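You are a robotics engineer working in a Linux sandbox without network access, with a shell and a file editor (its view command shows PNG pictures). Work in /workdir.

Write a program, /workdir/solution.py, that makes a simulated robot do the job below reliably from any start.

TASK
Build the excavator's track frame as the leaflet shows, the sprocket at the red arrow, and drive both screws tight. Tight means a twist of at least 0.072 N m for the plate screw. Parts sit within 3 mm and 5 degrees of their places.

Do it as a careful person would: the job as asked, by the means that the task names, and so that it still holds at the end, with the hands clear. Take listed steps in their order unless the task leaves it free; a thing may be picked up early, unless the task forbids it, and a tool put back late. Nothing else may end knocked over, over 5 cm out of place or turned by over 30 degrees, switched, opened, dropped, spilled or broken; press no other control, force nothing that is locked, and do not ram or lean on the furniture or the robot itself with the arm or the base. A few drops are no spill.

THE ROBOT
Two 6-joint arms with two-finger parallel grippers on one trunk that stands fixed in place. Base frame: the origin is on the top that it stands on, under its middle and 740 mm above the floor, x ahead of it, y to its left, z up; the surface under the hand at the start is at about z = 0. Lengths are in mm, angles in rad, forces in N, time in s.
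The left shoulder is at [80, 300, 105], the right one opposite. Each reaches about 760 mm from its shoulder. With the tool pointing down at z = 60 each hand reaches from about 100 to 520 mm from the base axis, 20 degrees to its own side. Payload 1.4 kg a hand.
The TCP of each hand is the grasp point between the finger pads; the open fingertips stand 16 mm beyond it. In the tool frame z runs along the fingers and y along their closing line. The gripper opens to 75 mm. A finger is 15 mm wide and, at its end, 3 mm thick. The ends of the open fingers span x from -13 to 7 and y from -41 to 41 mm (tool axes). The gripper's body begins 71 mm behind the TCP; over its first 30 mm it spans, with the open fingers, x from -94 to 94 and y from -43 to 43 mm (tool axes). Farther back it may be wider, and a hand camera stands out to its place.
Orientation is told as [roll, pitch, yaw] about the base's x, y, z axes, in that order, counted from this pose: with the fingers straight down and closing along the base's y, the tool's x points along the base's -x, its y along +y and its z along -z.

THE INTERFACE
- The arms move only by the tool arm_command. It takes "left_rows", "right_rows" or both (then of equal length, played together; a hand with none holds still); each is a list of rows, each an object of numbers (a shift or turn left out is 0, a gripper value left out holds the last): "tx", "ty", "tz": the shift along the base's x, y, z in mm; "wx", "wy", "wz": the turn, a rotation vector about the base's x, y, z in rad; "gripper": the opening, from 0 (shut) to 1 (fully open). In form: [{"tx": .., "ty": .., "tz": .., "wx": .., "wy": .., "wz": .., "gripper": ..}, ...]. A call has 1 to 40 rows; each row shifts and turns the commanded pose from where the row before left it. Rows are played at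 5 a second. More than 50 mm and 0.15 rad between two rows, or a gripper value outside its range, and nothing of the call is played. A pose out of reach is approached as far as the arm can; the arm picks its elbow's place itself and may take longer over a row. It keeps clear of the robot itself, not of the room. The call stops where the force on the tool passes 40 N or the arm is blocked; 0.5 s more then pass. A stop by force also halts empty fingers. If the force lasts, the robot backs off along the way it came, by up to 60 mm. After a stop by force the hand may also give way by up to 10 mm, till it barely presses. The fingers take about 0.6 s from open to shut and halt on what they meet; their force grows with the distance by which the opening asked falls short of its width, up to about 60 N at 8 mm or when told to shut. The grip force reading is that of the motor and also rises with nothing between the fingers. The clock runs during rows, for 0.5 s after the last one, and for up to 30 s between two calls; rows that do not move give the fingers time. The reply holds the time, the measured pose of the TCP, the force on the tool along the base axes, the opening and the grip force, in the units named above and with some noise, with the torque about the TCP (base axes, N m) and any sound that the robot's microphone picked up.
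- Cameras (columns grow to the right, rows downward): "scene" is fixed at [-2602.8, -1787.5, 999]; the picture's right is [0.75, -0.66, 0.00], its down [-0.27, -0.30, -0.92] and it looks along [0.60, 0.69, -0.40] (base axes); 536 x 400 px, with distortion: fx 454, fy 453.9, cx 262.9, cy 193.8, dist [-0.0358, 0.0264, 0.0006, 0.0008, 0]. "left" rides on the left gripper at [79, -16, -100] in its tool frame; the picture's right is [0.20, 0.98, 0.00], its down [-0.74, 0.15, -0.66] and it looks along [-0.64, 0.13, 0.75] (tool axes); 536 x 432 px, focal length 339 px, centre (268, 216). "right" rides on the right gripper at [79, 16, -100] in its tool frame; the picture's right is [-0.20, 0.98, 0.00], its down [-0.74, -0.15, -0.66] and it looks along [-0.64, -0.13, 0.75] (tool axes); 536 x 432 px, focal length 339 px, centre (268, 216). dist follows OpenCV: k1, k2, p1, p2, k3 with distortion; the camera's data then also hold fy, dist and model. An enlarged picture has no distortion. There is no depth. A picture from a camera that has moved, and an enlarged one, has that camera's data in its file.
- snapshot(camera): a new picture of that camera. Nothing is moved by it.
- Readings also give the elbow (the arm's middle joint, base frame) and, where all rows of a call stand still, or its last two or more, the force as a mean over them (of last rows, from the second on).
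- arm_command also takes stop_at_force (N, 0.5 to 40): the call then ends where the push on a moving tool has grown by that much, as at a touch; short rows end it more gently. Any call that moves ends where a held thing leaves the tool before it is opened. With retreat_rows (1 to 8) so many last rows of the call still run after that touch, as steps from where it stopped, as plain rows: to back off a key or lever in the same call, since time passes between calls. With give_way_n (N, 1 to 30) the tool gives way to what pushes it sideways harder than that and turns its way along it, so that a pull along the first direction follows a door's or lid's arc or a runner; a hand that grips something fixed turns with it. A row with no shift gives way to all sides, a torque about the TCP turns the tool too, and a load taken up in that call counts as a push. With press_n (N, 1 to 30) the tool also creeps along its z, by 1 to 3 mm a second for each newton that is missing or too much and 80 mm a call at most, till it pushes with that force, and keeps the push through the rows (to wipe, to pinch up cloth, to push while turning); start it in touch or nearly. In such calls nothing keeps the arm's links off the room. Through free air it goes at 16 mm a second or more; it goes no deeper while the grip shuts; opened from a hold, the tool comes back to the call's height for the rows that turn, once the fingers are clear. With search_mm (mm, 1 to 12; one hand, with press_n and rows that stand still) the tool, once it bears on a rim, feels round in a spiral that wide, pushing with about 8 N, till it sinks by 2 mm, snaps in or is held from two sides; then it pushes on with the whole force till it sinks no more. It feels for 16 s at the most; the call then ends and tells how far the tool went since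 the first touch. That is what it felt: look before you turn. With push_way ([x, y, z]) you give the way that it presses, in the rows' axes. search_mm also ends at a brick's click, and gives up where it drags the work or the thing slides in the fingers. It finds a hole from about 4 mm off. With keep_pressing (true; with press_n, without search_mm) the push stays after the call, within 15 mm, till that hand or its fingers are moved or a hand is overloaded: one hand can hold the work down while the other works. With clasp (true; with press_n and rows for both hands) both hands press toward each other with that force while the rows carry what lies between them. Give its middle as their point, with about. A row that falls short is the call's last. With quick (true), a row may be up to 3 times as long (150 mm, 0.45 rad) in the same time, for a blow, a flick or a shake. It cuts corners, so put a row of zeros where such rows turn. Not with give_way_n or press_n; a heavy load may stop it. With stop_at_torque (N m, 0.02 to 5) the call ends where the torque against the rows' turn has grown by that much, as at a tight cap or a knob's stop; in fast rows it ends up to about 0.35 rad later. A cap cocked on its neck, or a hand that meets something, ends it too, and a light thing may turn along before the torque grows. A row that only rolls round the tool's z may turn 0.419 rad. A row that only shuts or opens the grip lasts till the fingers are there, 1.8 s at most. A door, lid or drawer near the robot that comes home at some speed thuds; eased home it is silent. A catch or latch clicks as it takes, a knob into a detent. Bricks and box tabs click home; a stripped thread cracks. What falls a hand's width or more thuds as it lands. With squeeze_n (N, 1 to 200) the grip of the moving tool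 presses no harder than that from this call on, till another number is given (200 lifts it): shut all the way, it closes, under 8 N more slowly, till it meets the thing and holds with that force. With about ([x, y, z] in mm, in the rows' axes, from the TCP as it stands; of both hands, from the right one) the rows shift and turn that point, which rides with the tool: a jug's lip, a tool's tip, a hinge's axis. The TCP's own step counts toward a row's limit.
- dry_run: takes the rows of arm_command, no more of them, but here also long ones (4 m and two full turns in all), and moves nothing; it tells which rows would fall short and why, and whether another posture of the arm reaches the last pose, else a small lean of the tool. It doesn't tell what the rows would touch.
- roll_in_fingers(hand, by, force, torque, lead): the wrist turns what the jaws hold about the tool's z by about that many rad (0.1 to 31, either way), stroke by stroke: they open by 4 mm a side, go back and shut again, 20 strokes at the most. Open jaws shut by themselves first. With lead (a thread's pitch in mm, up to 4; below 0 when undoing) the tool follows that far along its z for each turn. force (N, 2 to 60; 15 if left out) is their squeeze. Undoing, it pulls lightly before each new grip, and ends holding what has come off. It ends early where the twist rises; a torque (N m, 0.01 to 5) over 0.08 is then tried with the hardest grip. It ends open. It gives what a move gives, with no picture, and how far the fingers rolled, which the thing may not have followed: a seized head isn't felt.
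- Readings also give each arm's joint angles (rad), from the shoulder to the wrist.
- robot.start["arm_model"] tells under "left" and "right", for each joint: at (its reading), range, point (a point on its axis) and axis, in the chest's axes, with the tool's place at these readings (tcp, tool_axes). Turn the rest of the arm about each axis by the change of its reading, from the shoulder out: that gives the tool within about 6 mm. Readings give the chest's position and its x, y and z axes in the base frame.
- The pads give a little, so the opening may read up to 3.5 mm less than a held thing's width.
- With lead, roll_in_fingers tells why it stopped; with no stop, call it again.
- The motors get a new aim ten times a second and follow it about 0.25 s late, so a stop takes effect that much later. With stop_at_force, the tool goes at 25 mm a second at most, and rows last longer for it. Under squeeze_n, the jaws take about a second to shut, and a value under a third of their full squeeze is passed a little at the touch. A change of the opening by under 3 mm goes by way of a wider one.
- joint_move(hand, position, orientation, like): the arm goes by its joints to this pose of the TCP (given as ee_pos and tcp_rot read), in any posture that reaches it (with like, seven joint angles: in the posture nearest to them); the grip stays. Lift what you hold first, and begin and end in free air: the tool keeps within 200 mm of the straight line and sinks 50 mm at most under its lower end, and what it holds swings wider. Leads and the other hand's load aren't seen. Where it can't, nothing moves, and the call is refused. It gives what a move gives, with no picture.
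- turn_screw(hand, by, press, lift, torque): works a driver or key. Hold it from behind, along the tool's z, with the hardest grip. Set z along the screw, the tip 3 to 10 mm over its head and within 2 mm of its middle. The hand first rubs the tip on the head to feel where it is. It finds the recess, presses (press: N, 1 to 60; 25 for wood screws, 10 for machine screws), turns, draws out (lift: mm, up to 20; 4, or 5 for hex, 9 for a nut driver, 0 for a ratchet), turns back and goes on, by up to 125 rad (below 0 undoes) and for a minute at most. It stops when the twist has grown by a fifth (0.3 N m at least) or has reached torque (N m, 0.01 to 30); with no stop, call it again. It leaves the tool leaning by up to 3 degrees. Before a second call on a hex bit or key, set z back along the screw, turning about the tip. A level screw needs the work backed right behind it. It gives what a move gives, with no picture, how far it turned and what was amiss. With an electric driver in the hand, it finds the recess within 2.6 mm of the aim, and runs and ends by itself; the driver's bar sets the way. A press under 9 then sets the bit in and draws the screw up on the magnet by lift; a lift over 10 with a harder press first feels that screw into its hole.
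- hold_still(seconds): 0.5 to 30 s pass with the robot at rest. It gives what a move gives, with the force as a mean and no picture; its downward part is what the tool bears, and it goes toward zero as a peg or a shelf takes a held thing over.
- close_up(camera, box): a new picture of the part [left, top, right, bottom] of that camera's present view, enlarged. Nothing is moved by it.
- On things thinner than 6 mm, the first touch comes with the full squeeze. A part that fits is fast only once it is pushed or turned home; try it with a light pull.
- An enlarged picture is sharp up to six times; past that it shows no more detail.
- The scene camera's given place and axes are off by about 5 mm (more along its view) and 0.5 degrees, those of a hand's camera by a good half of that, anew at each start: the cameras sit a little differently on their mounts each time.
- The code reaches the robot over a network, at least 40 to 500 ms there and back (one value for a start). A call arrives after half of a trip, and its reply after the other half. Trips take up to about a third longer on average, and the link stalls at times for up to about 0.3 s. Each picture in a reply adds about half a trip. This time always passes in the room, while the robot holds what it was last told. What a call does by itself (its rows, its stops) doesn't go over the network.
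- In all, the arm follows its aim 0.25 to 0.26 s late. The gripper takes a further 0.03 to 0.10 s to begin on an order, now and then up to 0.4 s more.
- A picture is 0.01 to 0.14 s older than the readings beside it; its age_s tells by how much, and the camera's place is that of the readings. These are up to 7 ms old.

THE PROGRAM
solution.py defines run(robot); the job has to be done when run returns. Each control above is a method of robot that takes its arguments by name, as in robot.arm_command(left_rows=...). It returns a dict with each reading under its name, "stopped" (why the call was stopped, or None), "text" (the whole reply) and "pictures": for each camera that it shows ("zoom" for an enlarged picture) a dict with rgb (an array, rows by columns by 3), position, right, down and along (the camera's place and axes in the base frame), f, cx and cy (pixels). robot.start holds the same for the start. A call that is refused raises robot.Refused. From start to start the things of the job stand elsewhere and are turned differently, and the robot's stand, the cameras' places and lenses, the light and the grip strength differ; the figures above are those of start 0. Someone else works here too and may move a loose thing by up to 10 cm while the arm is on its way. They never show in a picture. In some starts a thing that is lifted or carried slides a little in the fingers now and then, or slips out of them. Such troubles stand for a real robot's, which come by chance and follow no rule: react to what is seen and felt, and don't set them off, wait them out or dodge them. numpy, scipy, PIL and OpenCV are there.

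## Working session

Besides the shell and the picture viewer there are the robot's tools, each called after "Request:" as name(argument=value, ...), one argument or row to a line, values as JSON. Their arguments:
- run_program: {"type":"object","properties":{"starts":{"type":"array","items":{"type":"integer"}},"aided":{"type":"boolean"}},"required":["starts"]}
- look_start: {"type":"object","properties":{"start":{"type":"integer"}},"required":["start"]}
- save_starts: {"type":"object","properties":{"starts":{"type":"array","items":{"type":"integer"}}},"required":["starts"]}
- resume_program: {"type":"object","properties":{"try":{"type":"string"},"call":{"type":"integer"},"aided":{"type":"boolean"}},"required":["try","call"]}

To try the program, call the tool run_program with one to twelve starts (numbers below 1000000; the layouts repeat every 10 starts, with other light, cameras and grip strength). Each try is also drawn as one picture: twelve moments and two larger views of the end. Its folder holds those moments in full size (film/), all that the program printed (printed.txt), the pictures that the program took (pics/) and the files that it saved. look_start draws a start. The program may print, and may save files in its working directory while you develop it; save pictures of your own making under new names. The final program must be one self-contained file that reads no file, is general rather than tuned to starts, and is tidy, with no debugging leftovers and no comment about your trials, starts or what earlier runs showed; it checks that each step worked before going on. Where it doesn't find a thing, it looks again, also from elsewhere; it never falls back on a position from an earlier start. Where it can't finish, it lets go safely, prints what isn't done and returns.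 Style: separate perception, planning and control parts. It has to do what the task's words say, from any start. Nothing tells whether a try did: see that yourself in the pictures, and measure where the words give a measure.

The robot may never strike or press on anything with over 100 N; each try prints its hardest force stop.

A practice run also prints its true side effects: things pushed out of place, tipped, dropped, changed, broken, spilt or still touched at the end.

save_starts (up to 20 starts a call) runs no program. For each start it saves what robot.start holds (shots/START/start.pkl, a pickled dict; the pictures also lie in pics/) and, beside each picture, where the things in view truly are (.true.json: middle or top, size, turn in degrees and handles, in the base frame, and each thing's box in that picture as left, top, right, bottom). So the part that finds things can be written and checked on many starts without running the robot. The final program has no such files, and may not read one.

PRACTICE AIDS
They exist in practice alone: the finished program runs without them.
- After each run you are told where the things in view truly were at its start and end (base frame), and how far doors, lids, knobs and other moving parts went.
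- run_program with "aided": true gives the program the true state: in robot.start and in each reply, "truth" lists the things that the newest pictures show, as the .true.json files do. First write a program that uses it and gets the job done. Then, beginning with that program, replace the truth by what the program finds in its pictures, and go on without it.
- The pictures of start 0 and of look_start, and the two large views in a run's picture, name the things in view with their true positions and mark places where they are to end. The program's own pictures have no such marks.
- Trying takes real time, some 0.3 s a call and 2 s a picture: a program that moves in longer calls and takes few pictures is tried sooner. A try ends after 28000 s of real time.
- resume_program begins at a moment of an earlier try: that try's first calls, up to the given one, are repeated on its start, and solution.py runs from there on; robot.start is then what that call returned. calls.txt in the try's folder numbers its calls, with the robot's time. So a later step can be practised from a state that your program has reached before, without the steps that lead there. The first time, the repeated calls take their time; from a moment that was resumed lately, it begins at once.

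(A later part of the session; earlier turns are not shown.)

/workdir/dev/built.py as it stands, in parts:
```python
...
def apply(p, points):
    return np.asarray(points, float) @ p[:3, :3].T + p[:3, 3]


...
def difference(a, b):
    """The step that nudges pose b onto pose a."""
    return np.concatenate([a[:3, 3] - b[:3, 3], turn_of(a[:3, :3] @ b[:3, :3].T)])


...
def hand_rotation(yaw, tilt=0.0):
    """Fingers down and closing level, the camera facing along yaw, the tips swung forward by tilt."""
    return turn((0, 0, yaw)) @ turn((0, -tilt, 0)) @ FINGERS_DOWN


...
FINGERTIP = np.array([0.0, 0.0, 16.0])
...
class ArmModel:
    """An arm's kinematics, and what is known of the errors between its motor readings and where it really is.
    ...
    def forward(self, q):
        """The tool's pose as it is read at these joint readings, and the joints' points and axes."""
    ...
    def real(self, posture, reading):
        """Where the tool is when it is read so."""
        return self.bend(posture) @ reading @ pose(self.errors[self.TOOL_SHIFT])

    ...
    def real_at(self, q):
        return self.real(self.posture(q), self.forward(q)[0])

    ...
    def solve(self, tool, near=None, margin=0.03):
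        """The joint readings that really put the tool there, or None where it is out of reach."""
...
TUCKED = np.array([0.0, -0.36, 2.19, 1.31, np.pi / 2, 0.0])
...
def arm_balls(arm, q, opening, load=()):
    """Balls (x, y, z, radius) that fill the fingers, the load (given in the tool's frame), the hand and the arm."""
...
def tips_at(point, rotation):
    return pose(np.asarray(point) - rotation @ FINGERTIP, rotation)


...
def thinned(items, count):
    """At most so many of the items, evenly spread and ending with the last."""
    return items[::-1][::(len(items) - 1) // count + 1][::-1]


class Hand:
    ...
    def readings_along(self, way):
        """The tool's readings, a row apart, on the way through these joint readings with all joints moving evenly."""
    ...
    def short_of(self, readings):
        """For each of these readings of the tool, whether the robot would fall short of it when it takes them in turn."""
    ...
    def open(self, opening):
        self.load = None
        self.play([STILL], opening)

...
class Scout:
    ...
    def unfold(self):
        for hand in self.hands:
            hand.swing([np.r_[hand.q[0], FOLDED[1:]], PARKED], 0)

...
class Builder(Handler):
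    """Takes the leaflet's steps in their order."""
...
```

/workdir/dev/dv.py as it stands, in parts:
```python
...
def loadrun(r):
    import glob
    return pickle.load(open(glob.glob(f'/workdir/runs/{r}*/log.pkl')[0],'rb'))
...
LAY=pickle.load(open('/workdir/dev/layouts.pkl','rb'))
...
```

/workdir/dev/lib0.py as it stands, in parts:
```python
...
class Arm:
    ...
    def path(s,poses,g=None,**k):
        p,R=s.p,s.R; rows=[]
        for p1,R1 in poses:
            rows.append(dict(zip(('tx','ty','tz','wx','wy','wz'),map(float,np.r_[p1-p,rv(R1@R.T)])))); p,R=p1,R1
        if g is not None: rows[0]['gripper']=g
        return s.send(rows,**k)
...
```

```bash
cd /workdir; for s in 13 14 17; do echo == $s; grep -E "Setback|UNDONE|prepare|relay" runs/036_start$s/printed.txt | cut -c1-260; done; echo == 15; grep -E "Setback|UNDONE|prepare|route|^==|force|stopped|blocked" runs/036_start15/printed.txt | grep -v "stops so far: [12], the hardest at 50 N'\]$" | cut -c1-260
```

```text
== 13
  prepare right
Setback in fitting part 8 (track roller): something is in the way at the track roller
UNDONE [] sim 995.9 real 1497
== 14
  prepare right
UNDONE [] sim 1055.9 real 1503
== 17
  prepare right
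Setback in fitting part 2 (axle bush): the axle bush isn't where it was seen
UNDONE [] sim 1399.6 real 1789
== 15
== 0 finding the frame and the parts call 0 sim 0.0 real 0
  prepare right
  prepare left
== 1 fitting part 1 (axle bush) call 310 sim 306.7 real 355
    direct_route right [ 69. 130.  11.] lies False pick q [1.41 0.58 1.48 1.13 1.54 1.99] gap 10 op 26 merit 15+19 tilt 0.00 put q [ 0.99 -0.02  2.25  0.98  1.55 -0.03] gap 11 at [ 156. -132.   30.]
== 2 fitting part 2 (axle bush) call 402 sim 377.0 real 452
    direct_route none
    relay_route left [-65.  57.  11.] lies False pick q [ 2.25 -0.35  2.64  0.24  2.02  0.55] gap 14 op 26 merit 9+10 tilt 0.75 put q [ 1.04 -0.28  2.64  0.04  1.53 -0.05] gap 23 at [199.  46.  21.]
    direct_route right [204.  37.  11.] lies False pick q [ 1.12  0.6   1.44  1.15  1.55 -0.01] gap 20 op 26 merit 21+16 tilt 0.00 put q [ 2.37 -0.03  2.24  0.98  1.55 -1.14] gap 8 at [ -88. -111.   30.]
== 3 fitting part 3 (drive sprocket) call 613 sim 520.8 real 640
    direct_route right [131.  26.  10.] lies False pick q [ 1.31  0.46  1.64  1.1   1.55 -0.01] gap 22 op 38 merit 21+21 tilt 0.00 put q [ 0.99 -0.04  2.22  1.01  1.55 -0.03] gap 19 at [ 155. -131.   38.]
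== 4 fitting part 4 (idler wheel) call 698 sim 591.6 real 747
    direct_route right [ 157. -280.    9.] lies False pick q [ 0.85 -0.04  2.51  1.11  1.82 -0.58] gap 17 op 67 merit 13+12 tilt 0.45 put q [ 2.61  0.26  2.11  1.12  1.9  -0.85] gap 11 at [ -95. -113.   26.]
Setback in fitting part 4 (idler wheel): something is in the way at the idler wheel
    direct_route right [ 157. -280.    9.] lies False pick q [ 0.44 -0.46  2.61  1.06  1.55 -0.78] gap 5 op 67 merit 6+15 tilt 0.00 put q [ 2.36 -0.02  2.25  0.97  1.55 -1.14] gap 7 at [ -87. -109.   28.]
  ! right 652.9 stopped in row 32 (right hand): the arm was blocked (arm near the robot's body); the commanded pose is now the measured one ['stops so far: 1', "stopped in row 32 (right hand): the arm was blocked (arm near the robot's body); the commanded pose
Setback in fitting part 4 (idler wheel): the right arm stopped: stopped in row 32 (right hand): the arm was blocked (arm near the robot's body); the commanded pose is now the measured one
    direct_route right [ 157. -280.    9.] lies False pick q [0.04 0.17 2.3  1.2  1.51 0.12] gap 8 op 67 merit 10+12 tilt 0.45 put q [ 2.6   0.26  2.1   1.12  1.91 -0.84] gap 11 at [ -93. -111.   26.]
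== 5 fitting part 5 (track roller) call 872 sim 737.0 real 932
    direct_route right [317. 129.  11.] lies False pick q [0.99 0.86 0.98 1.04 1.54 0.  ] gap 69 op 38 merit 17+15 tilt 0.30 put q [ 1.21 -0.27  2.43  0.93  1.27 -1.13] gap 15 at [ 107. -111.   30.]
== 6 fitting part 6 (track roller) call 984 sim 804.6 real 1053
    direct_route right [189. 205.  11.] lies False pick q [1.28 0.76 1.19 0.78 1.53 0.  ] gap 32 op 38 merit 15+12 tilt 0.45 put q [ 1.33 -0.41  2.53  0.83  1.16 -0.96] gap 11 at [  63. -109.   29.]
Setback in fitting part 6 (track roller): the track roller isn't where it was seen
    direct_route right [  99. -452.   11.] lies False pick q [-1.48 -0.41  2.55  1.01  1.11 -1.42] gap 18 op 38 merit 13+12 tilt 0.45 put q [ 1.36 -0.48  2.58  0.75  1.25 -0.65] gap 12 at [  62. -109.   29.]
== 7 fitting part 7 (track roller) call 1183 sim 939.9 real 1242
    direct_route right [243. 256.  11.] lies False pick q [1.21 0.77 1.31 0.36 1.53 0.01] gap 32 op 38 merit 10+8 tilt 0.75 put q [ 2.05 -0.75  2.79  0.57  2.05  0.66] gap 12 at [  10. -110.   27.]
== 8 fitting part 8 (track roller) call 1268 sim 1002.4 real 1331
    direct_route none
    relay_route none
[277]Setback in fitting part 8 (track roller): no track roller is to be seen
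    direct_route right [ 111. -393.   11.] lies False pick q [-1.77  0.1   2.46  1.16  1.22  0.56] gap 7 op 38 merit 0+-10 tilt 0.60 put q [ 2.52  0.21  2.25  1.07  2.06 -0.92] gap -1 at [-41. -99.  28.]
Setback in fitting part 8 (track roller): something is in the way at the track roller
    direct_route right [ 111. -393.   11.] lies False pick q [-1.4  -0.31  2.54  1.09  1.46  0.74] gap -3 op 38 merit -15+-5 tilt 0.15 put q [ 2.26 -0.08  2.32  0.99  1.69 -1.27] gap -1 at [-35. -96.  31.]
Setback in fitting part 8 (track roller): the right arm has no free way
    direct_route right [ 111. -393.   11.] lies False pick q [-1.61  0.17  2.37  1.2   1.27  0.46] gap 3 op 38 merit -13+-10 tilt 0.60 put q [ 2.52  0.21  2.25  1.07  2.06 -0.92] gap -1 at [-41. -99.  28.]
  ! right 1504.4 stopped in row 1 (right hand): the force on the tool passed its limit at 50 N (the readings are from after the stop) (hand on the robot's body); the commanded pose is now the measured one ["right hand out of reach, approached as far as the arm
Setback in fitting part 8 (track roller): the right arm stopped: stopped in row 1 (right hand): the force on the tool passed its limit at 50 N (the readings are from after the stop) (hand on the robot's body); the commanded pose is now the measured one
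    direct_route right [ 112. -393.   11.] lies False pick q [-1.76  0.1   2.45  1.16  1.22  0.57] gap 6 op 38 merit -24+-10 tilt 0.60 put q [ 2.52  0.21  2.25  1.07  2.06 -0.92] gap -1 at [-41. -98.  28.]
Setback in fitting part 8 (track roller): something is in the way at the track roller
    direct_route right [ 111. -393.   11.] lies False pick q [-1.4  -0.32  2.54  1.1   1.46  0.74] gap -3 op 38 merit -27+-3 tilt 0.15 put q [ 2.26 -0.08  2.32  0.99  1.69 -1.27] gap -0 at [-36. -96.  31.]
Setback in fitting part 8 (track roller): the right arm has no free way
UNDONE ['fitting part 8 (track roller)', 'fitting part 9 (carrier roller)', 'fitting part 10 (carrier roller)', 'laying the side plate on', 'setting screw 1', 'setting screw 2', 'driving screw 1', 'driving screw 2'] sim 1622.1 real 2194
```

```bash
cd /workdir; echo == 19; grep -E "Setback|UNDONE|prepare|route|^==" runs/036_start19/printed.txt | cut -c1-260
```

```text
== 19
== 0 finding the frame and the parts call 0 sim 0.0 real 0
  prepare right
== 1 fitting part 1 (axle bush) call 150 sim 137.2 real 175
    direct_route right [274.  10.  11.] lies False pick q [ 0.97  0.64  1.36  1.14  1.59 -0.01] gap 19 op 26 merit 21+19 tilt 0.00 put q [ 0.3   0.34  1.81  1.    1.6  -0.  ] gap 12 at [ 343. -217.   30.]
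== 2 fitting part 2 (axle bush) call 218 sim 202.4 real 240
    direct_route right [ 138. -159.   11.] lies False pick q [ 1.01 -0.15  2.38  0.93  1.59  0.19] gap 18 op 26 merit 21+20 tilt 0.00 put q [ 1.11  0.41  1.71  1.03  1.59 -0.01] gap 12 at [202. -18.  30.]
== 3 fitting part 3 (drive sprocket) call 270 sim 243.2 real 286
    direct_route right [116.  23.  10.] lies False pick q [1.37 0.44 1.65 1.05 1.59 0.21] gap 21 op 38 merit 21+21 tilt 0.00 put q [ 0.3   0.33  1.79  1.03  1.6  -0.  ] gap 20 at [ 343. -216.   38.]
== 4 fitting part 4 (idler wheel) call 390 sim 334.8 real 427
    direct_route right [ 237. -369.   10.] lies False pick q [-0.34 -0.02  2.29  0.9   1.6   0.01] gap 48 op 67 merit 21+20 tilt 0.00 put q [ 1.2   0.37  1.77  1.01  1.59 -0.71] gap 16 at [202. -17.  28.]
== 5 fitting part 5 (track roller) call 474 sim 405.1 real 520
    direct_route right [ 379. -311.   11.] lies False pick q [-0.02  0.43  1.7   1.02  1.6   0.  ] gap 49 op 38 merit 21+20 tilt 0.00 put q [ 0.63  0.25  1.93  0.98  1.6  -1.18] gap 16 at [ 328. -162.   31.]
== 6 fitting part 6 (track roller) call 601 sim 471.4 real 639
    direct_route right [ 312. -408.   11.] lies False pick q [-0.38  0.27  1.93  0.96  1.6   0.01] gap 80 op 38 merit 21+20 tilt 0.00 put q [ 0.64  0.35  1.79  1.01  1.59 -0.01] gap 13 at [ 302. -125.   31.]
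== 7 fitting part 7 (track roller) call 729 sim 536.2 real 757
    direct_route right [219. 160.  11.] lies False pick q [1.1  0.77 1.18 1.14 1.45 1.95] gap 37 op 38 merit 16+17 tilt 0.15 put q [ 0.79  0.51  1.59  1.2   1.59 -0.01] gap 12 at [277. -85.  31.]
== 8 fitting part 8 (track roller) call 840 sim 588.0 real 870
    direct_route right [ 57. 175.  11.] lies False pick q [1.34 0.62 1.55 0.84 1.16 1.87] gap 12 op 60 merit -33+9 tilt 0.45 put q [0.55 0.3  2.04 0.89 1.14 1.42] gap 8 at [253. -54.  29.]
Setback in fitting part 8 (track roller): something is in the way at the track roller
    direct_route right [ 57. 175.  11.] lies False pick q [1.32 0.78 1.28 1.09 1.14 1.56] gap 14 op 60 merit 3+9 tilt 0.45 put q [0.54 0.29 2.04 0.89 1.14 1.42] gap 8 at [253. -55.  29.]
Setback in fitting part 8 (track roller): something is in the way at the track roller
    direct_route right [ 57. 175.  12.] lies False pick q [ 1.39  0.74  1.25  1.08  0.84 -1.49] gap 19 op 60 merit -0+7 tilt 0.75 put q [ 0.74 -0.13  2.47  0.2   1.13 -0.57] gap 10 at [248. -60.  27.]
Setback in fitting part 8 (track roller): something is in the way at the track roller
    direct_route right [ 57. 175.  12.] lies False pick q [ 1.49  0.53  1.58  0.62  1.14 -0.79] gap 29 op 60 merit -4+11 tilt 0.60 put q [ 0.73  0.1   2.14  0.7   1.03 -1.19] gap 15 at [254. -58.  28.]
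Setback in fitting part 8 (track roller): something is in the way at the track roller
    direct_route right [ 58. 175.  11.] lies False pick q [ 1.46  0.62  1.42  0.83  1.04 -1.1 ] gap 19 op 60 merit -5+11 tilt 0.60 put q [ 0.74  0.1   2.14  0.7   1.03 -1.19] gap 15 at [252. -57.  28.]
Setback in fitting part 8 (track roller): something is in the way at the track roller
    direct_route right [ 57. 175.  11.] lies False pick q [ 1.49  0.4   1.86  0.22  1.18 -0.48] gap 27 op 60 merit -6+7 tilt 0.75 put q [ 0.74 -0.13  2.47  0.2   1.13 -0.57] gap 10 at [248. -61.  27.]
Setback in fitting part 8 (track roller): something is in the way at the track roller
UNDONE ['fitting part 8 (track roller)', 'fitting part 9 (carrier roller)', 'fitting part 10 (carrier roller)', 'laying the side plate on', 'setting screw 1', 'setting screw 2', 'driving screw 1', 'driving screw 2'] sim 856.2 real 1382
```

```bash
cd /workdir; awk '/^== 8/,0' runs/036_start19/printed.txt | cut -c1-230 | awk '{k=$0; sub(/[0-9]+\.[0-9] None/,"",k); gsub(/short by [0-9.]+ mm/,"",k); if(k!=p) print; p=k}' | head -70; cat dev/t_tr.py
```

```text
== 8 fitting part 8 (track roller) call 840 sim 588.0 real 870
    direct_route right [ 57. 175.  11.] lies False pick q [1.34 0.62 1.55 0.84 1.16 1.87] gap 12 op 60 merit -33+9 tilt 0.45 put q [0.55 0.3  2.04 0.89 1.14 1.42] gap 8 at [253. -54.  29.]
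[109]    fit_lying track roller [ 60.  174.2  -0.7] lean 0.0 yaw 0.0 share 0.95 n 101
  ! right 599.0 None ["right hand out of reach, approached as far as the arm can: row 1 (row 1: the arm would meet the robot's body; short by 5.0 mm and 0.0 rad)"]
[110]    fit_lying track roller [ 60.  174.2  -0.7] lean 0.0 yaw -0.0 share 0.97 n 101
  ! right 607.6 None ["right hand out of reach, approached as far as the arm can: row 1 (row 1: the arm would meet the robot's body; short by 3.0 mm and 0.0 rad)"]
    lower left 51.9 miss [  1.3  -1.6 -55.9] F -1.9
Setback in fitting part 8 (track roller): something is in the way at the track roller
[111]    find_again [ 271.2 -118.     0. ] lean 0.0 yaw 124.8
[112]    find_again [369.3   8.5  13.6] lean 0.1 yaw -47.1
[113][114]    identify none at [ -89. -281.   10.]
[115]    identify track roller [ 57.4 174.9  -0. ] lean 0.0 yaw 0.0
[116]    identify none at [-120. -243.   10.]
    direct_route right [ 57. 175.  11.] lies False pick q [1.32 0.78 1.28 1.09 1.14 1.56] gap 14 op 60 merit 3+9 tilt 0.45 put q [0.54 0.29 2.04 0.89 1.14 1.42] gap 8 at [253. -55.  29.]
[117]    fit_lying track roller [ 60.4 174.1  -1. ] lean 0.0 yaw 0.0 share 0.93 n 98
  ! right 641.0 None ["right hand out of reach, approached as far as the arm can: row 1 (row 1: the arm would meet the robot's body; short by 6.0 mm and 0.0 rad)"]
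[118]    fit_lying track roller [ 60.2 174.2  -0.7] lean 0.1 yaw 0.0 share 0.97 n 101
  ! right 649.8 None ["right hand out of reach, approached as far as the arm can: row 1 (row 1: the arm would meet the robot's body; short by 3.0 mm and 0.0 rad)"]
    lower left 51.7 miss [  0.4  -0.7 -55.6] F -2.5
Setback in fitting part 8 (track roller): something is in the way at the track roller
[119]    find_again [ 271.8 -118.     0. ] lean 0.0 yaw 124.7
[120]    find_again [370.2   8.2  13.4] lean 0.1 yaw -47.1
[121][122]    identify none at [ -92. -280.   10.]
[123]    identify none at [-127. -238.   10.]
[124]    identify track roller [ 57.3 175.1   0. ] lean 0.0 yaw 0.0
[125]    identify none at [-150. -210.   10.]
    direct_route right [ 57. 175.  12.] lies False pick q [ 1.39  0.74  1.25  1.08  0.84 -1.49] gap 19 op 60 merit -0+7 tilt 0.75 put q [ 0.74 -0.13  2.47  0.2   1.13 -0.57] gap 10 at [248. -60.  27.]
[126]    fit_lying track roller [ 57.9 174.4  -0.9] lean 0.2 yaw 0.0 share 0.94 n 116
  ! right 689.0 None ["right hand out of reach, approached as far as the arm can: row 1 (row 1: the arm would meet the robot's body; short by 4.0 mm and 0.0 rad)"]
[127]    fit_lying track roller [ 58.  174.7  -0.4] lean 0.2 yaw 0.0 share 0.93 n 131
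  ! right 696.1 None ["right hand out of reach, approached as far as the arm can: row 1 (row 1: the arm would meet the robot's body; short by 3.0 mm and 0.0 rad)"]
    lower left 49.9 miss [  0.4  -0.9 -54.7] F -1.4
Setback in fitting part 8 (track roller): something is in the way at the track roller
[128]    find_again [ 271.9 -118.4    0. ] lean 0.0 yaw 124.6
[129]    find_again [369.5   8.4  13.7] lean 0.1 yaw -47.1
[130][131]    identify none at [ -94. -280.   10.]
[132]    identify none at [-129. -236.   10.]
[133]    identify track roller [ 57.5 174.9   0. ] lean 0.1 yaw 0.0
[134]    identify none at [-154. -206.   10.]
[135]    identify none at [283.  62.  10.]
    direct_route right [ 57. 175.  12.] lies False pick q [ 1.49  0.53  1.58  0.62  1.14 -0.79] gap 29 op 60 merit -4+11 tilt 0.60 put q [ 0.73  0.1   2.14  0.7   1.03 -1.19] gap 15 at [254. -58.  28.]
[136]    fit_lying track roller [ 59.5 174.   -0.1] lean 0.1 yaw 0.0 share 0.93 n 130
  ! right 738.7 None ["right hand out of reach, approached as far as the arm can: row 2 (row 2: the arm would meet the robot's body; short by 8.0 mm and 0.0 rad)"]
  ! right 739.5 None ["right hand out of reach, approached as far as the arm can: row 1 (row 1: the arm would meet the robot's body; short by 23.0 mm and 0.0 rad)"]
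[137]    fit_lying track roller [ 59.6 173.9  -0.5] lean 0.2 yaw 0.0 share 0.92 n 131
  ! right 747.3 None ["right hand out of reach, approached as far as the arm can: row 1 (row 1: the arm would meet the robot's body; short by 3.0 mm and 0.0 rad)"]
    lower left 46.6 miss [  0.   -1.6 -52.4] F -1.6
Setback in fitting part 8 (track roller): something is in the way at the track roller
[138]    find_again [ 271.1 -117.5    0. ] lean 0.0 yaw 124.8
[139]    find_again [370.2   8.3  13.5] lean 0.1 yaw -47.1
[140][141]    identify none at [ -91. -280.   10.]
[142]    identify track roller [ 57.9 175.   -0.1] lean 0.0 yaw 0.0
[143]    identify none at [-124. -239.   10.]
[144]    identify none at [282.  65.  10.]
    direct_route right [ 58. 175.  11.] lies False pick q [ 1.46  0.62  1.42  0.83  1.04 -1.1 ] gap 19 op 60 merit -5+11 tilt 0.60 put q [ 0.74  0.1   2.14  0.7   1.03 -1.19] gap 15 at [252. -57.  28.]
[145]    fit_lying track roller [ 58.2 174.3  -0.1] lean 0.1 yaw 0.0 share 0.94 n 132
  ! right 787.1 None ["right hand out of reach, approached as far as the arm can: row 2 (row 2: the arm would meet the robot's body; short by 10.0 mm and 0.0 rad)"]
  ! right 787.9 None ["right hand out of reach, approached as far as the arm can: row 1 (row 1: the arm would meet the robot's body; short by 25.0 mm and 0.0 rad)"]
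[146]    fit_lying track roller [ 58.4 174.   -0.7] lean 0.2 yaw 0.0 share 0.90 n 126
  ! right 794.9 None ["right hand out of reach, approached as far as the arm can: row 1 (row 1: the arm would meet the robot's body; short by 4.0 mm and 0.0 rad)"]
    lower left 50.3 miss [ -0.6  -1.3 -53.8] F -1.6
Setback in fitting part 8 (track roller): something is in the way at the track roller
[147]    find_again [ 271.7 -118.6    0. ] lean 0.0 yaw 124.7
[148]    find_again [369.5   8.6  13.6] lean 0.1 yaw -47.1
[149][150]    identify none at [ -94. -279.   10.]
[151]    identify none at [-129. -236.   10.]
[152]    identify track roller [ 57.3 175.   -0.1] lean 0.0 yaw 0.0
[153]    identify none at [-153. -207.   10.]
    direct_route right [ 57. 175.  11.] lies False pick q [ 1.49  0.4   1.86  0.22  1.18 -0.48] gap 27 op 60 merit -6+7 tilt 0.75 put q [ 0.74 -0.13  2.47  0.2   1.13 -0.57] gap 10 at [248. -61.  27.]
[154]    fit_lying track roller [ 59.8 173.4  -0.6] lean 0.1 yaw 0.0 share 0.86 n 100
from dv import *
d=loadrun(sys.argv[1]); a,b=int(sys.argv[2]),int(sys.argv[3])
for t in d['trace']:
    if a<=t['pic']<=b: print(t['pic'],t['by'][:6].ljust(6),'cmd',t['cmd'][:3].round(1),(np.degrees(t['cmd'][3:])).round(1),'did',t['did'][:3].round(1),'pt',t['pt'].round(1),'F',t['F'])
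```

```bash
cd /workdir; ls runs | tail -8; cat runs/035*/printed.txt | head -40; grep -n "dry_run" runs/036_start19/calls.txt | tail -5; tail -3 runs/036_start19/calls.txt
```

```text
033_start15
034_start15
035_start19
036_start13
036_start14
036_start15
036_start17
036_start19
left 59 0 60 [170, 176, 180, 348, 348, 170, 176, 180, 348, 348]
left 59 0 90 [172, 178, 182, 348, 348, 172, 178, 182, 348, 348]
left 59 0 120 [162, 170, 176, 348, 348, 162, 170, 176, 348, 348]
left 59 -0.3 60 [181, 181, 183, 191, 349, 181, 181, 183, 191, 349]
left 59 -0.6 40 [192, 184, 182, 190, 350, 192, 184, 182, 190, 350]
left 59 -0.6 80 [181, 181, 183, 188, 350, 181, 181, 183, 188, 350]
left 20 0 60 [188, 348, 348, 348, 348, 188, 348, 348, 348, 348]
left 100 0 60 [192, 348, 348, 348, 348, 192, 348, 348, 348, 348]
left 140 0 60 [348, 348, 348, 349, 349, 348, 348, 348, 349, 349]
right 59 0.45 0 [157, 177, 181, 189, 182, 157, 177, 181, 189, 182]
right 59 0.45 45 [173, 177, 180, 194, 184, 173, 177, 180, 194, 184]
right 59 0.45 -45 [153, 153, 152, 152, 152, 153, 153, 152, 152, 152]
right 59 0.6 0 [156, 155, 181, 355, 355, 156, 155, 181, 355, 355]
right 59 0.6 -45 [153, 153, 153, 152, 152, 153, 153, 153, 152, 152]
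right 59 0.3 -90 [152, 152, 151, 151, None, 152, 152, 151, 151, None]
right 59 0.3 90 [162, 160, 155, 155, None, 162, 160, 155, 155, None]
1358:1358 826.7 s dry_run
1359:1359 826.7 s dry_run
1360:1360 826.9 s dry_run
1361:1361 827.0 s dry_run
1384:1384 849.6 s dry_run
1383 849.5 s hold_still
1384 849.6 s dry_run
1385 856.2 s arm_command
```

```bash
cd /workdir/dev; python t_tr.py 036_start19 117 119 | cut -c1-200; python sh.py 036_start19 109,118,127,137,146,155 3 0.8; cat sh.py
```

```text
117 swing  cmd [ -22.6  185.2 -250.5] [-21.   -5.2  32. ] did [ -22.4  185.  -253.2] pt [ 51.2 163.5  77.7] F [-0.9 -2.   0.7]
117 line   cmd [ 3.2  1.  -9.6] [ 0.1 -0.5  1. ] did [ 4.4  1.8 -9.7] pt [ 55.7 165.1  67.9] F [-1.  -2.7  1.8]
118 line   cmd [  1.7  -1.2 -39.5] [-0.  -0.1 -0.3] did [-0.1 -0.4 -4.1] pt [ 55.5 164.5  63.3] F [0.6 3.6 1.5]
118 settle cmd [  1.4  -0.6 -28.3] [ 0.2 -0.1 -0.3] did [ 0.2  0.  -0.1] pt [ 55.7 164.5  63.2] F [-2.2 -4.2 -1.4]
118 settle cmd [  1.3  -0.6 -28.2] [ 0.2 -0.1 -0.2] did [0. 0. 0.] pt [ 55.7 164.5  63.2] F [-1.6 -3.9  0. ]
118 settle cmd [  1.3  -0.6 -28.2] [ 0.2 -0.1 -0.2] did [0. 0. 0.] pt [ 55.7 164.5  63.2] F [-1.5 -2.2 -0.3]
118 settle cmd [  1.3  -0.6 -28.2] [ 0.2 -0.1 -0.2] did [0. 0. 0.] pt [ 55.7 164.5  63.2] F [-1.1 -3.1 -0.5]
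118 settle cmd [  1.3  -0.6 -28.2] [ 0.2 -0.1 -0.2] did [ 0.1  0.1 -0. ] pt [ 55.8 164.6  63.2] F [-1.5 -3.7 -0.2]
118 settle cmd [  1.2  -0.7 -28.2] [ 0.2 -0.1 -0.2] did [0. 0. 0.] pt [ 55.8 164.6  63.2] F [-1.3 -3.3 -0.3]
118 settle cmd [  1.2  -0.7 -28.2] [ 0.2 -0.1 -0.2] did [0. 0. 0.] pt [ 55.8 164.6  63.2] F [-1.5 -1.5 -0.1]
118 settle cmd [  1.2  -0.7 -28.2] [ 0.2 -0.1 -0.2] did [0. 0. 0.] pt [ 55.8 164.6  63.2] F [-1.  -2.5  0.3]
119 lower  cmd [ 0.9 -0.4  0. ] [ 0.1 -0.1 -0.2] did [ 1.2 -0.3  0.5] pt [ 57.  164.4  63.1] F [-0.6  0.4 -0.1]
119 lower  cmd [ 0.  -0.2 -3. ] [ 0.1 -0.  -0.2] did [ 0.  -0.2 -1.9] pt [ 57.  164.2  61.3] F [2.6 8.7 1.5]
119 lower  cmd [ 0.  -0.1 -3. ] [ 0.1 -0.  -0.2] did [ 0.  -0.1 -0.2] pt [ 57.  164.1  61.1] F [2.6 6.5 0.7]
119 lower  cmd [ 0. -0. -3.] [ 0.1 -0.  -0.2] did [-0.  -0.1 -0. ] pt [ 57.  164.   61.1] F [1.  6.3 0.7]
119 lower  cmd [0.  0.  4.8] [0. 0. 0.] did [-0.   0.1  3.8] pt [ 57.  164.2  64.9] F [-1.4 -2.5 -2.5]
119 line   cmd [ 0.1 -0.1  9.9] [-0.  0.  0.] did [-0.9 -0.5  9.5] pt [ 56.2 163.8  74.6] F [ 0.1  0.4 -2.4]
119 swing  cmd [ 189.3 -291.9   28.9] [  2.8 -28.5  52.8] did [ 189.9 -294.2   31.8] pt [ 252.9 -132.1  104.7] F [2.3 3.  1.4]
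import sys
from dv import *; from mont import mont
d=loadrun(sys.argv[1]); a=sys.argv[2] if len(sys.argv)>2 else ':'
n=len(d['pics']); ks=[]
for part in a.split(','):
    if ':' in part: ks+=list(range(n))[slice(*[int(x) if x else None for x in part.split(':')])]
    elif part.lstrip('-').isdigit(): ks.append(int(part)%n)
    else: ks+=[k for k in range(n) if d['pics'][k]['tag'].startswith(part)]
cols=int(sys.argv[3]) if len(sys.argv)>3 else 4; sc=float(sys.argv[4]) if len(sys.argv)>4 else 0.7
mont([cv2.resize(rgb_of(d['pics'][k]),(536,432),interpolation=cv2.INTER_AREA) for k in ks],'/tmp/a.png',cols,sc,[f"{k} {d['pics'][k]['tag']}" for k in ks])
```

View /workdir/runs/036_start19/film.png

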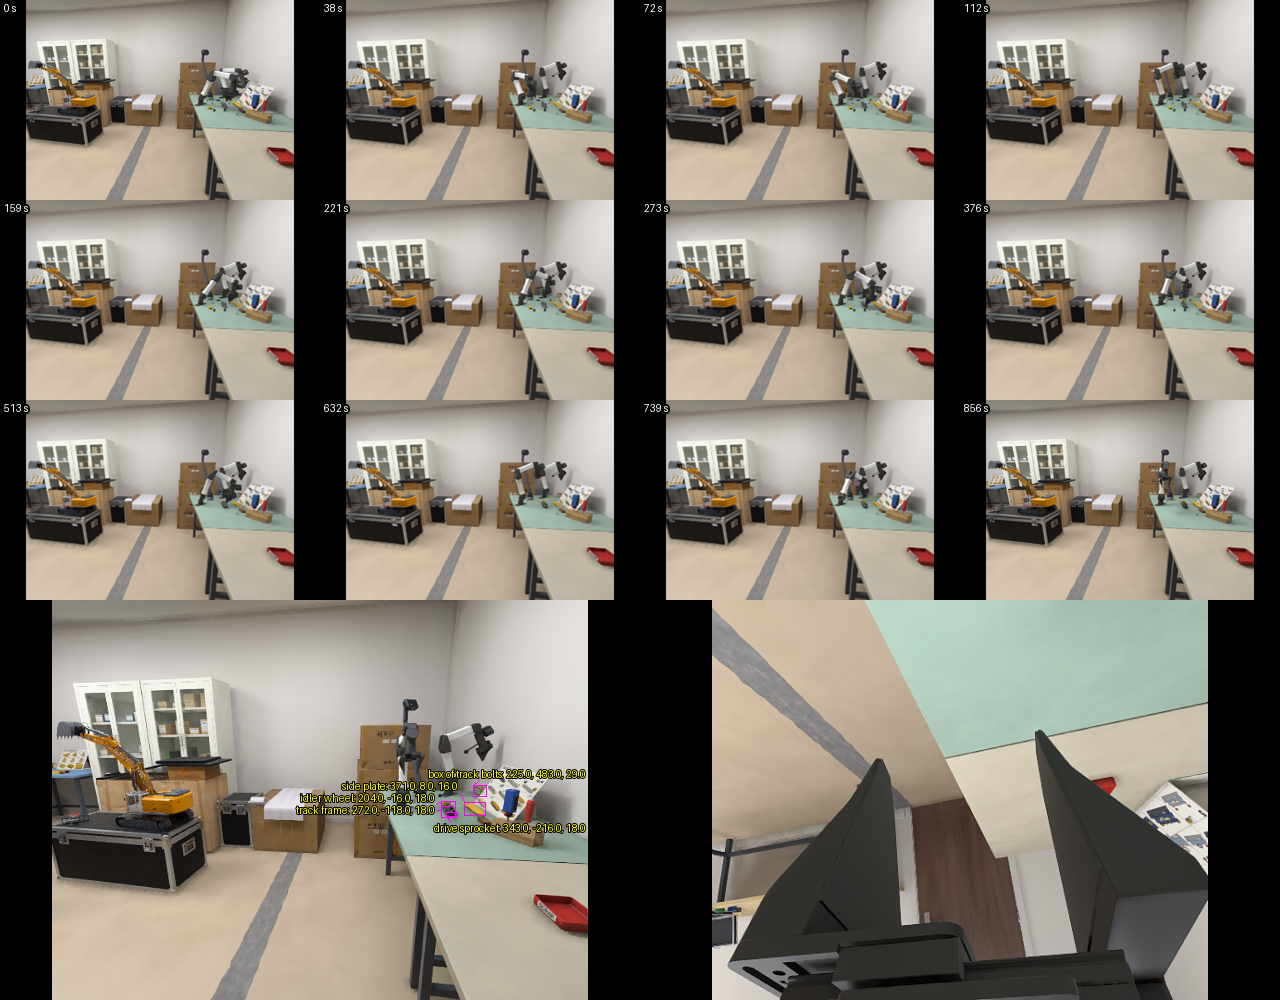

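```bash
cd /workdir; grep -n -B12 -A2 "652.9 stopped" runs/036_start15/printed.txt | cut -c1-330; grep -n -B14 "1504.4 stopped" runs/036_start15/printed.txt | grep -v "None \['stops so far: 1'\]" | cut -c1-420; cd dev; python - <<'E'
from dv import *
for t in LAY[5]:
    if 'size' in t: print(t['name'],np.round(t['centre']), end='; ')
d=loadrun('036_start15')
print()
for t in d['trace']:
    if 630<t['t']<656 or 1490<t['t']<1506: print(t['t'],t['pic'],t['by'][:6].ljust(6),'cmd',t['cmd'][:3].round(1),(np.degrees(t['cmd'][3:])).round(1),'did',t['did'][:3].round(1),'pt',t['pt'].round(1),'F',t['F'],t['q'],t['op'])
E
```

```text
145-Setback in fitting part 4 (idler wheel): something is in the way at the idler wheel
146-[138]    find_again [  34.1 -122.1    0. ] lean 0.0 yaw 174.8
147-[139]    find_again [263.4 -61.6  13.7] lean 0.5 yaw -93.2
148-[140][141]    identify idler wheel [ 157.1 -279.8   -0.6] lean 0.3 yaw 0.0
149-[142]    identify none at [ 282. -282.   10.]
150-[143]    identify none at [ 490. -724.   10.]
151-[144]    identify none at [298. -28.  10.]
152-[145]    identify none at [295. -67.  10.]
153-[146]    identify none at [ 293. -106.   10.]
154-[147]    identify none at [ 288. -145.   10.]
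155-[148]    identify none at [ 277. -176.   10.]
156-    direct_route right [ 157. -280.    9.] lies False pick q [ 0.44 -0.46  2.61  1.06  1.55 -0.78] gap 5 op 67 merit 6+15 tilt 0.00 put q [ 2.36 -0.02  2.25  0.97  1.55 -1.14] gap 7 at [ -87. -109.   28.]
157:  ! right 652.9 stopped in row 32 (right hand): the arm was blocked (arm near the robot's body); the commanded pose is now the measured one ['stops so far: 1', "stopped in row 32 (right hand): the arm was blocked (arm near the robot's body); the commanded pose is now the measured one"]
158-Setback in fitting part 4 (idler wheel): the right arm stopped: stopped in row 32 (right hand): the arm was blocked (arm near the robot's body); the commanded pose is now the measured one
159-  ! right 654.0 None ['stops so far: 1']
720-[344]    find_again [  34.2 -122.     0. ] lean 0.0 yaw 174.9
723-[345]    find_again [262.8 -60.6  13.6] lean 0.5 yaw -93.1
724-    direct_route right [ 111. -393.   11.] lies False pick q [-1.61  0.17  2.37  1.2   1.27  0.46] gap 3 op 38 merit -13+-10 tilt 0.60 put q [ 2.52  0.21  2.25  1.07  2.06 -0.92] gap -1 at [-41. -99.  28.]
728-[346]    fit_lying track roller [ 110.9 -392.6   -1.2] lean 0.3 yaw -0.1 share 0.91 n 95
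729-  ! right 1500.3 None ["right hand out of reach, approached as far as the arm can: row 4 (row 4: the arm would meet the robot's body; short by 7.0 mm and 0.0 rad)", 'stops so far: 1']
730-  ! right 1501.1 None ["right hand out of reach, approached as far as the arm can: row 1 (row 1: the arm would meet the robot's body; short by 15.0 mm and 0.052 rad)", 'stops so far: 1']
731-  ! right 1501.8 None ["right hand out of reach, approached as far as the arm can: row 1 (row 1: the arm would meet the robot's body; short by 23.0 mm and 0.07 rad)", 'stops so far: 1']
732-  ! right 1502.7 None ["right hand out of reach, approached as far as the arm can: row 1 (row 1: the arm would meet the robot's body; short by 23.0 mm and 0.07 rad)", 'stops so far: 1']
733-  ! right 1503.5 None ["right hand out of reach, approached as far as the arm can: row 1 (row 1: the arm would meet the robot's body; short by 17.0 mm and 0.07 rad)", 'stops so far: 1']
734:  ! right 1504.4 stopped in row 1 (right hand): the force on the tool passed its limit at 50 N (the readings are from after the stop) (hand on the robot's body); the commanded pose is now the measured one ["right hand out of reach, approached as far as the arm can: row 1 (row 1: the arm would meet the robot's body; short by 11.0 mm and 0.035 rad)", 'stops so far: 2, the hardest at 50 N', "stopped in row 1 (right 
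track frame [  35. -124.   18.]; side plate [265. -63.  16.]; plate screw [ 348. -279.    8.]; plate screw [ 355. -380.    8.]; track frame leaflet [ 499. -153.  133.]; screw block [ 280. -295.   10.]; box of shims [558. 247.  25.]; box of track bolts [550. 383.  29.]; electric cross screwdriver [ 207. -445.  159.]; tool block [ 225. -482.   35.]; cross screwdriver [ 243. -520.  101.]; axle bush [-64.  56.  12.]; axle bush [ 69. 132.  12.]; idler wheel [ 158. -281.   10.]; carrier roller [179. -49.  12.]; carrier roller [ 197. -101.   12.]; plate rest [265. -63.   7.]; drive sprocket [132.  27.  10.]; track roller [316. 129.  12.]; track roller [189. 206.  12.]; track roller [ 100. -455.   12.]; track roller [ 111. -393.   12.]; 
634.9 140 swing  cmd [  80.7 -217.   203.5] [  54.6    7.9 -168. ] did [  72.5 -229.   207.9] pt [ 333.7 -301.2  333.2] F [ 1.2 -0.5  1.7] [-0.51 -0.3   1.51  1.49  0.96  1.88] 0.0
652.9 149 swing  cmd [-175.5   21.  -247.6] [-63.4  -8.7 187. ] did [-162.9   31.9 -245.7] pt [ 159.8 -274.    82.5] F [-1.6 -1.  -1.6] [ 0.41 -0.49  2.3   1.38  1.53 -0.66] 67.1
1497.8 346 swing  cmd [-131.5 -309.5  -38. ] [  90.4  -43.1 -165. ] did [-145.7 -326.9  -48.1] pt [ 109.9 -394.5   73.6] F [ 0.5 -1.8  0.9] [-1.61  0.02  2.23  1.49  1.28  0.45] 37.8
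1498.6 346 line   cmd [ 1.3  1.4 -6.2] [ 0.7  0.1 -0.6] did [ 1.   3.4 -4.7] pt [ 111.  -390.8   69. ] F [0.  0.  1.5] [-1.61  0.04  2.25  1.48  1.27  0.46] 37.8
1500.3 347 line   cmd [  0.7  -1.1 -40.3] [-0.5  0.3 -0.1] did [  5.1  10.9 -14.5] pt [ 115.4 -379.2   54.4] F [ -5.8 -10.6  19.9] [-1.61  0.1   2.31  1.43  1.26  0.48] 37.8
1501.1 347 settle cmd [ -3.5  -9.  -21.3] [-4.2  0.4  0.8] did [ 0.3  1.8 -0.9] pt [ 115.7 -377.3   53.5] F [ -6.1 -17.6  25.8] [-1.61  0.1   2.32  1.42  1.25  0.48] 37.8
1501.8 347 settle cmd [ -3.7 -10.5 -20.6] [-4.4  0.4  0.8] did [-0.2  0.3 -0.4] pt [ 115.5 -377.    53.1] F [ -4.7 -14.5  25.5] [-1.61  0.1   2.32  1.42  1.26  0.48] 37.8
1502.7 347 settle cmd [ -3.5 -10.7 -20.3] [-4.5  0.3  0.8] did [ 0.3  0.4 -0.1] pt [ 115.8 -376.6   53.1] F [ -6.6 -19.9  26.4] [-1.61  0.1   2.32  1.42  1.25  0.48] 37.8
1503.5 347 settle cmd [ -3.8 -11.  -20.2] [-4.6  0.4  0.9] did [-0.6 -0.  -0.5] pt [ 115.2 -376.5   52.5] F [ -6.5 -19.9  29.1] [-1.61  0.1   2.32  1.42  1.25  0.48] 37.8
1504.4 347 settle cmd [ -3.3 -11.  -19.8] [-4.7  0.4  0.9] did [1.8 5.5 7.1] pt [ 117.3 -370.6   60.1] F [-1.5 -1.9  1.1] [-1.61  0.11  2.32  1.46  1.24  0.48] 37.8
```

```bash
cd /workdir/dev; python - <<'E'
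from dv import *
d=loadrun('036_start15')
p=d['pics'][346]
arm=ArmModel(d['start'],'right'); arm.mount=p['mount']; arm.errors=p['errors']
print(np.degrees(arm.errors[:6]),arm.errors[21:24],arm.base)
for t in d['trace']:
    if t['t'] in (652.9,1498.6,1500.3,1503.5):
        q=t['q']; rd,pts,ax=arm.forward(q); real=arm.real_at(q)
        print(t['t'],'read tip',apply(rd,FINGERTIP),'real',apply(real,FINGERTIP),np.degrees(difference(real,rd)[3:]))
        print(' axes',real[:3,:3].T.round(2).tolist()); print(' joints',pts.round().tolist())
        print(arm_balls(arm,q,t['op']).round().tolist()[::2])
E
python sh.py 036_start15 346,347,149,148 2 1.0
```

```text
[ 0.45 -0.63 -0.44 -3.25  1.15 -1.6 ] [-13.83   3.23  -0.22] [  60.1 -300.1    0. ]
652.9 read tip [ 159.37 -278.93   82.26] real [ 159.79 -273.97   82.33] [ 0.6  -4.12  2.07]
 axes [[-0.45, -0.89, -0.03], [-0.89, 0.45, 0.0], [0.01, 0.02, -1.0]]
 joints [[60.0, -300.0, 64.0], [78.0, -292.0, 105.0], [-36.0, -342.0, 338.0], [195.0, -242.0, 337.0], [228.0, -227.0, 261.0], [190.0, -243.0, 228.0]]
[[196.0, -285.0, 86.0, 2.0], [200.0, -278.0, 94.0, 2.0], [194.0, -291.0, 94.0, 2.0], [199.0, -283.0, 108.0, 4.0], [208.0, -274.0, 125.0, 9.0], [215.0, -272.0, 145.0, 14.0], [133.0, -253.0, 86.0, 2.0], [136.0, -246.0, 94.0, 2.0], [130.0, -259.0, 93.0, 2.0], [132.0, -250.0, 108.0, 4.0], [134.0, -237.0, 124.0, 9.0], [132.0, -230.0, 144.0, 14.0], [240.0, -256.0, 181.0, 23.0], [166.0, -219.0, 180.0, 23.0], [224.0, -288.0, 179.0, 23.0], [150.0, -251.0, 179.0, 23.0], [191.0, -216.0, 194.0, 28.0], [179.0, -239.0, 266.0, 40.0], [139.0, -350.0, 205.0, 26.0], [-6.0, -320.0, 243.0, 32.0], [4.0, -315.0, 337.0, 32.0], [119.0, -264.0, 340.0, 32.0], [215.0, -222.0, 269.0, 38.0]]
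1498.6 read tip [ 129.45 -384.63   79.06] real [ 111.46 -390.99   68.86] [-4.39  0.08  2.46]
 axes [[0.42, 0.7, 0.57], [0.86, -0.51, -0.0], [0.29, 0.49, -0.82]]
 joints [[60.0, -300.0, 64.0], [59.0, -320.0, 105.0], [59.0, -330.0, 369.0], [51.0, -554.0, 254.0], [51.0, -544.0, 171.0], [64.0, -493.0, 166.0]]
[[92.0, -385.0, 69.0, 2.0], [85.0, -395.0, 71.0, 2.0], [92.0, -384.0, 80.0, 2.0], [82.0, -397.0, 85.0, 4.0], [68.0, -412.0, 91.0, 9.0], [56.0, -424.0, 104.0, 14.0], [127.0, -406.0, 69.0, 2.0], [122.0, -416.0, 71.0, 2.0], [128.0, -406.0, 80.0, 2.0], [121.0, -421.0, 85.0, 4.0], [114.0, -440.0, 91.0, 9.0], [110.0, -456.0, 104.0, 14.0], [8.0, -444.0, 118.0, 23.0], [80.0, -486.0, 118.0, 23.0], [24.0, -418.0, 138.0, 23.0], [95.0, -461.0, 139.0, 23.0], [52.0, -492.0, 121.0, 28.0], [40.0, -511.0, 194.0, 40.0], [95.0, -392.0, 215.0, 26.0], [44.0, -321.0, 263.0, 32.0], [42.0, -381.0, 341.0, 32.0], [39.0, -494.0, 285.0, 32.0], [39.0, -546.0, 174.0, 38.0]]
1500.3 read tip [ 133.16 -373.24   65.11] real [ 115.26 -378.99   54.06] [-4.48 -0.08  2.47]
 axes [[0.43, 0.65, 0.63], [0.85, -0.53, -0.04], [0.31, 0.55, -0.78]]
 joints [[60.0, -300.0, 64.0], [59.0, -320.0, 105.0], [58.0, -347.0, 368.0], [51.0, -555.0, 225.0], [52.0, -538.0, 143.0], [64.0, -486.0, 143.0]]
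[[96.0, -373.0, 55.0, 2.0], [89.0, -382.0, 56.0, 2.0], [95.0, -372.0, 65.0, 2.0], [85.0, -386.0, 70.0, 4.0], [71.0, -401.0, 74.0, 9.0], [58.0, -413.0, 86.0, 14.0], [131.0, -394.0, 53.0, 2.0], [125.0, -405.0, 54.0, 2.0], [131.0, -395.0, 64.0, 2.0], [124.0, -410.0, 68.0, 4.0], [117.0, -429.0, 72.0, 9.0], [113.0, -447.0, 84.0, 14.0], [11.0, -433.0, 98.0, 23.0], [81.0, -477.0, 95.0, 23.0], [26.0, -410.0, 121.0, 23.0], [97.0, -454.0, 118.0, 23.0], [53.0, -482.0, 97.0, 28.0], [41.0, -507.0, 168.0, 40.0], [98.0, -392.0, 199.0, 26.0], [44.0, -331.0, 262.0, 32.0], [42.0, -394.0, 333.0, 32.0], [40.0, -499.0, 264.0, 32.0], [39.0, -541.0, 146.0, 38.0]]
1503.5 read tip [ 133.59 -370.77   63.86] real [ 115.68 -376.43   52.69] [-4.5  -0.09  2.47]
 axes [[0.43, 0.64, 0.64], [0.85, -0.53, -0.04], [0.31, 0.56, -0.77]]
 joints [[60.0, -300.0, 64.0], [59.0, -320.0, 105.0], [58.0, -348.0, 368.0], [51.0, -554.0, 222.0], [52.0, -536.0, 140.0], [64.0, -485.0, 140.0]]
[[96.0, -370.0, 54.0, 2.0], [89.0, -379.0, 54.0, 2.0], [96.0, -370.0, 64.0, 2.0], [86.0, -383.0, 68.0, 4.0], [72.0, -398.0, 73.0, 9.0], [59.0, -411.0, 84.0, 14.0], [131.0, -392.0, 52.0, 2.0], [125.0, -402.0, 53.0, 2.0], [132.0, -392.0, 62.0, 2.0], [125.0, -407.0, 66.0, 4.0], [117.0, -427.0, 70.0, 9.0], [113.0, -444.0, 82.0, 14.0], [11.0, -431.0, 96.0, 23.0], [81.0, -475.0, 93.0, 23.0], [27.0, -408.0, 119.0, 23.0], [97.0, -452.0, 116.0, 23.0], [53.0, -480.0, 95.0, 28.0], [41.0, -506.0, 166.0, 40.0], [98.0, -390.0, 198.0, 26.0], [44.0, -332.0, 262.0, 32.0], [42.0, -394.0, 332.0, 32.0], [39.0, -498.0, 261.0, 32.0], [39.0, -539.0, 143.0, 38.0]]
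```

View /tmp/a.png

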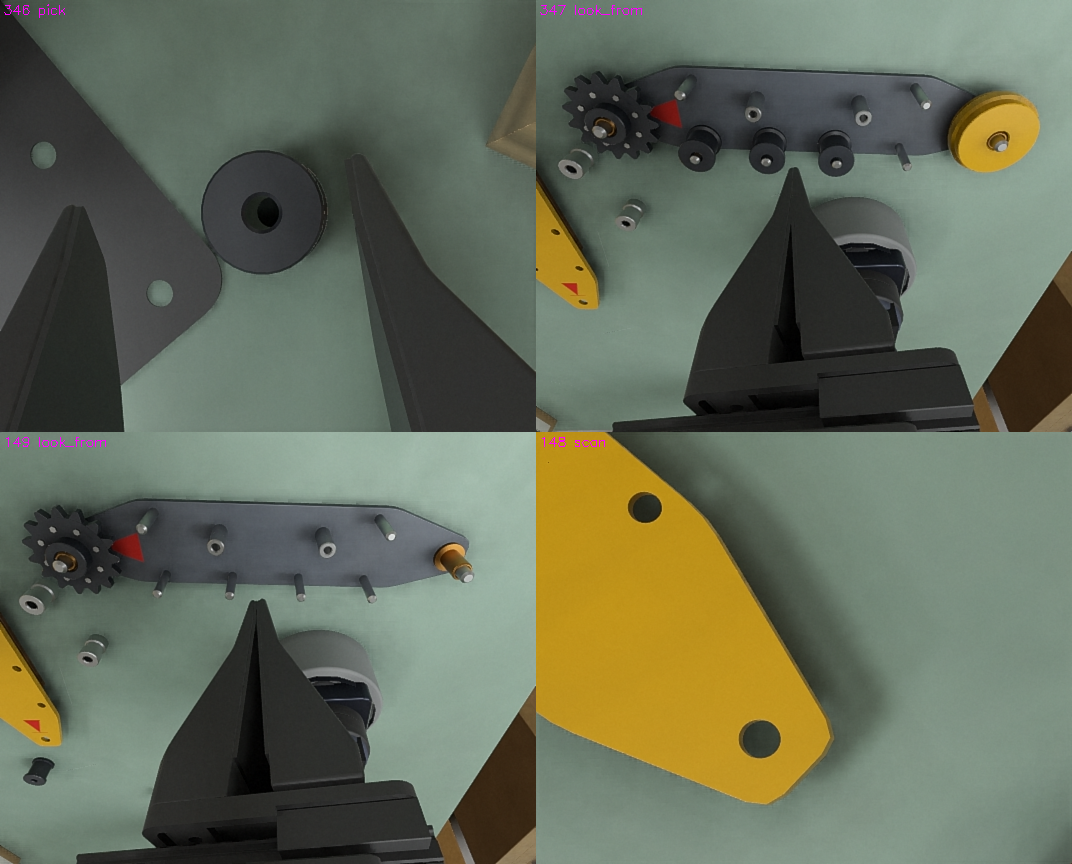

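```bash
cd /workdir; cat > solution.py <<'E'
import sys,re; sys.path.insert(0,'/workdir/dev')
from dv import *
def floor(h,x,y,yaw,tilt,top=96):
    pt=np.array([x,y,top]); rot=hand_rotation(yaw,tilt); q=h.arm.solve(tips_at(pt,rot))
    if q is None: return '   .'
    lead=h.readings_along([np.r_[v[0],TUCKED[1:5],v[5]] for v in (h.q,q)]+[q])
    zs=np.arange(top,0,-4.)
    short=h.short_of(thinned(lead[1:],15)+[tips_at((x,y,z),rot) for z in zs])[-len(zs):]
    return '   -' if not short.any() else f'{zs[short.argmax()]:4.0f}'
def run(robot):
    J=Builder(robot); J.unfold()
    R,L=J.hands; R.arm.errors=R.arm.errors*0
    for op in (0,60):
        R.open(op)
        for yaw,tilt in ((-np.pi/2,-0.45),)+((( -np.pi/2+1.2,-0.2),) if op==0 else ()):
            print('opening',R.opening,'yaw',yaw,'tilt',tilt); xs=np.arange(60,161,10); print('     ',''.join(f'{x:4d}' for x in xs))
            for y in range(-370,-451,-10): print(y,'',''.join(floor(R,x,y,yaw,tilt) for x in xs))
    R.open(0)
    print('front'); ys=np.arange(-300,-421,-15); print('    ',''.join(f'{-y:4d}' for y in ys))
    for x in range(100,171,10): print(x,'',''.join(floor(R,x,y,0,-0.45) for y in ys))
    print('mast'); xs=np.arange(-60,81,20); print('     ',''.join(f'{x:4d}' for x in xs))
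    for y in range(-50,-111,-10): print(f'{y:4d}','',''.join(floor(R,x,y,np.pi/2,0.6) for x in xs))
E
```

```text
(no output)
```

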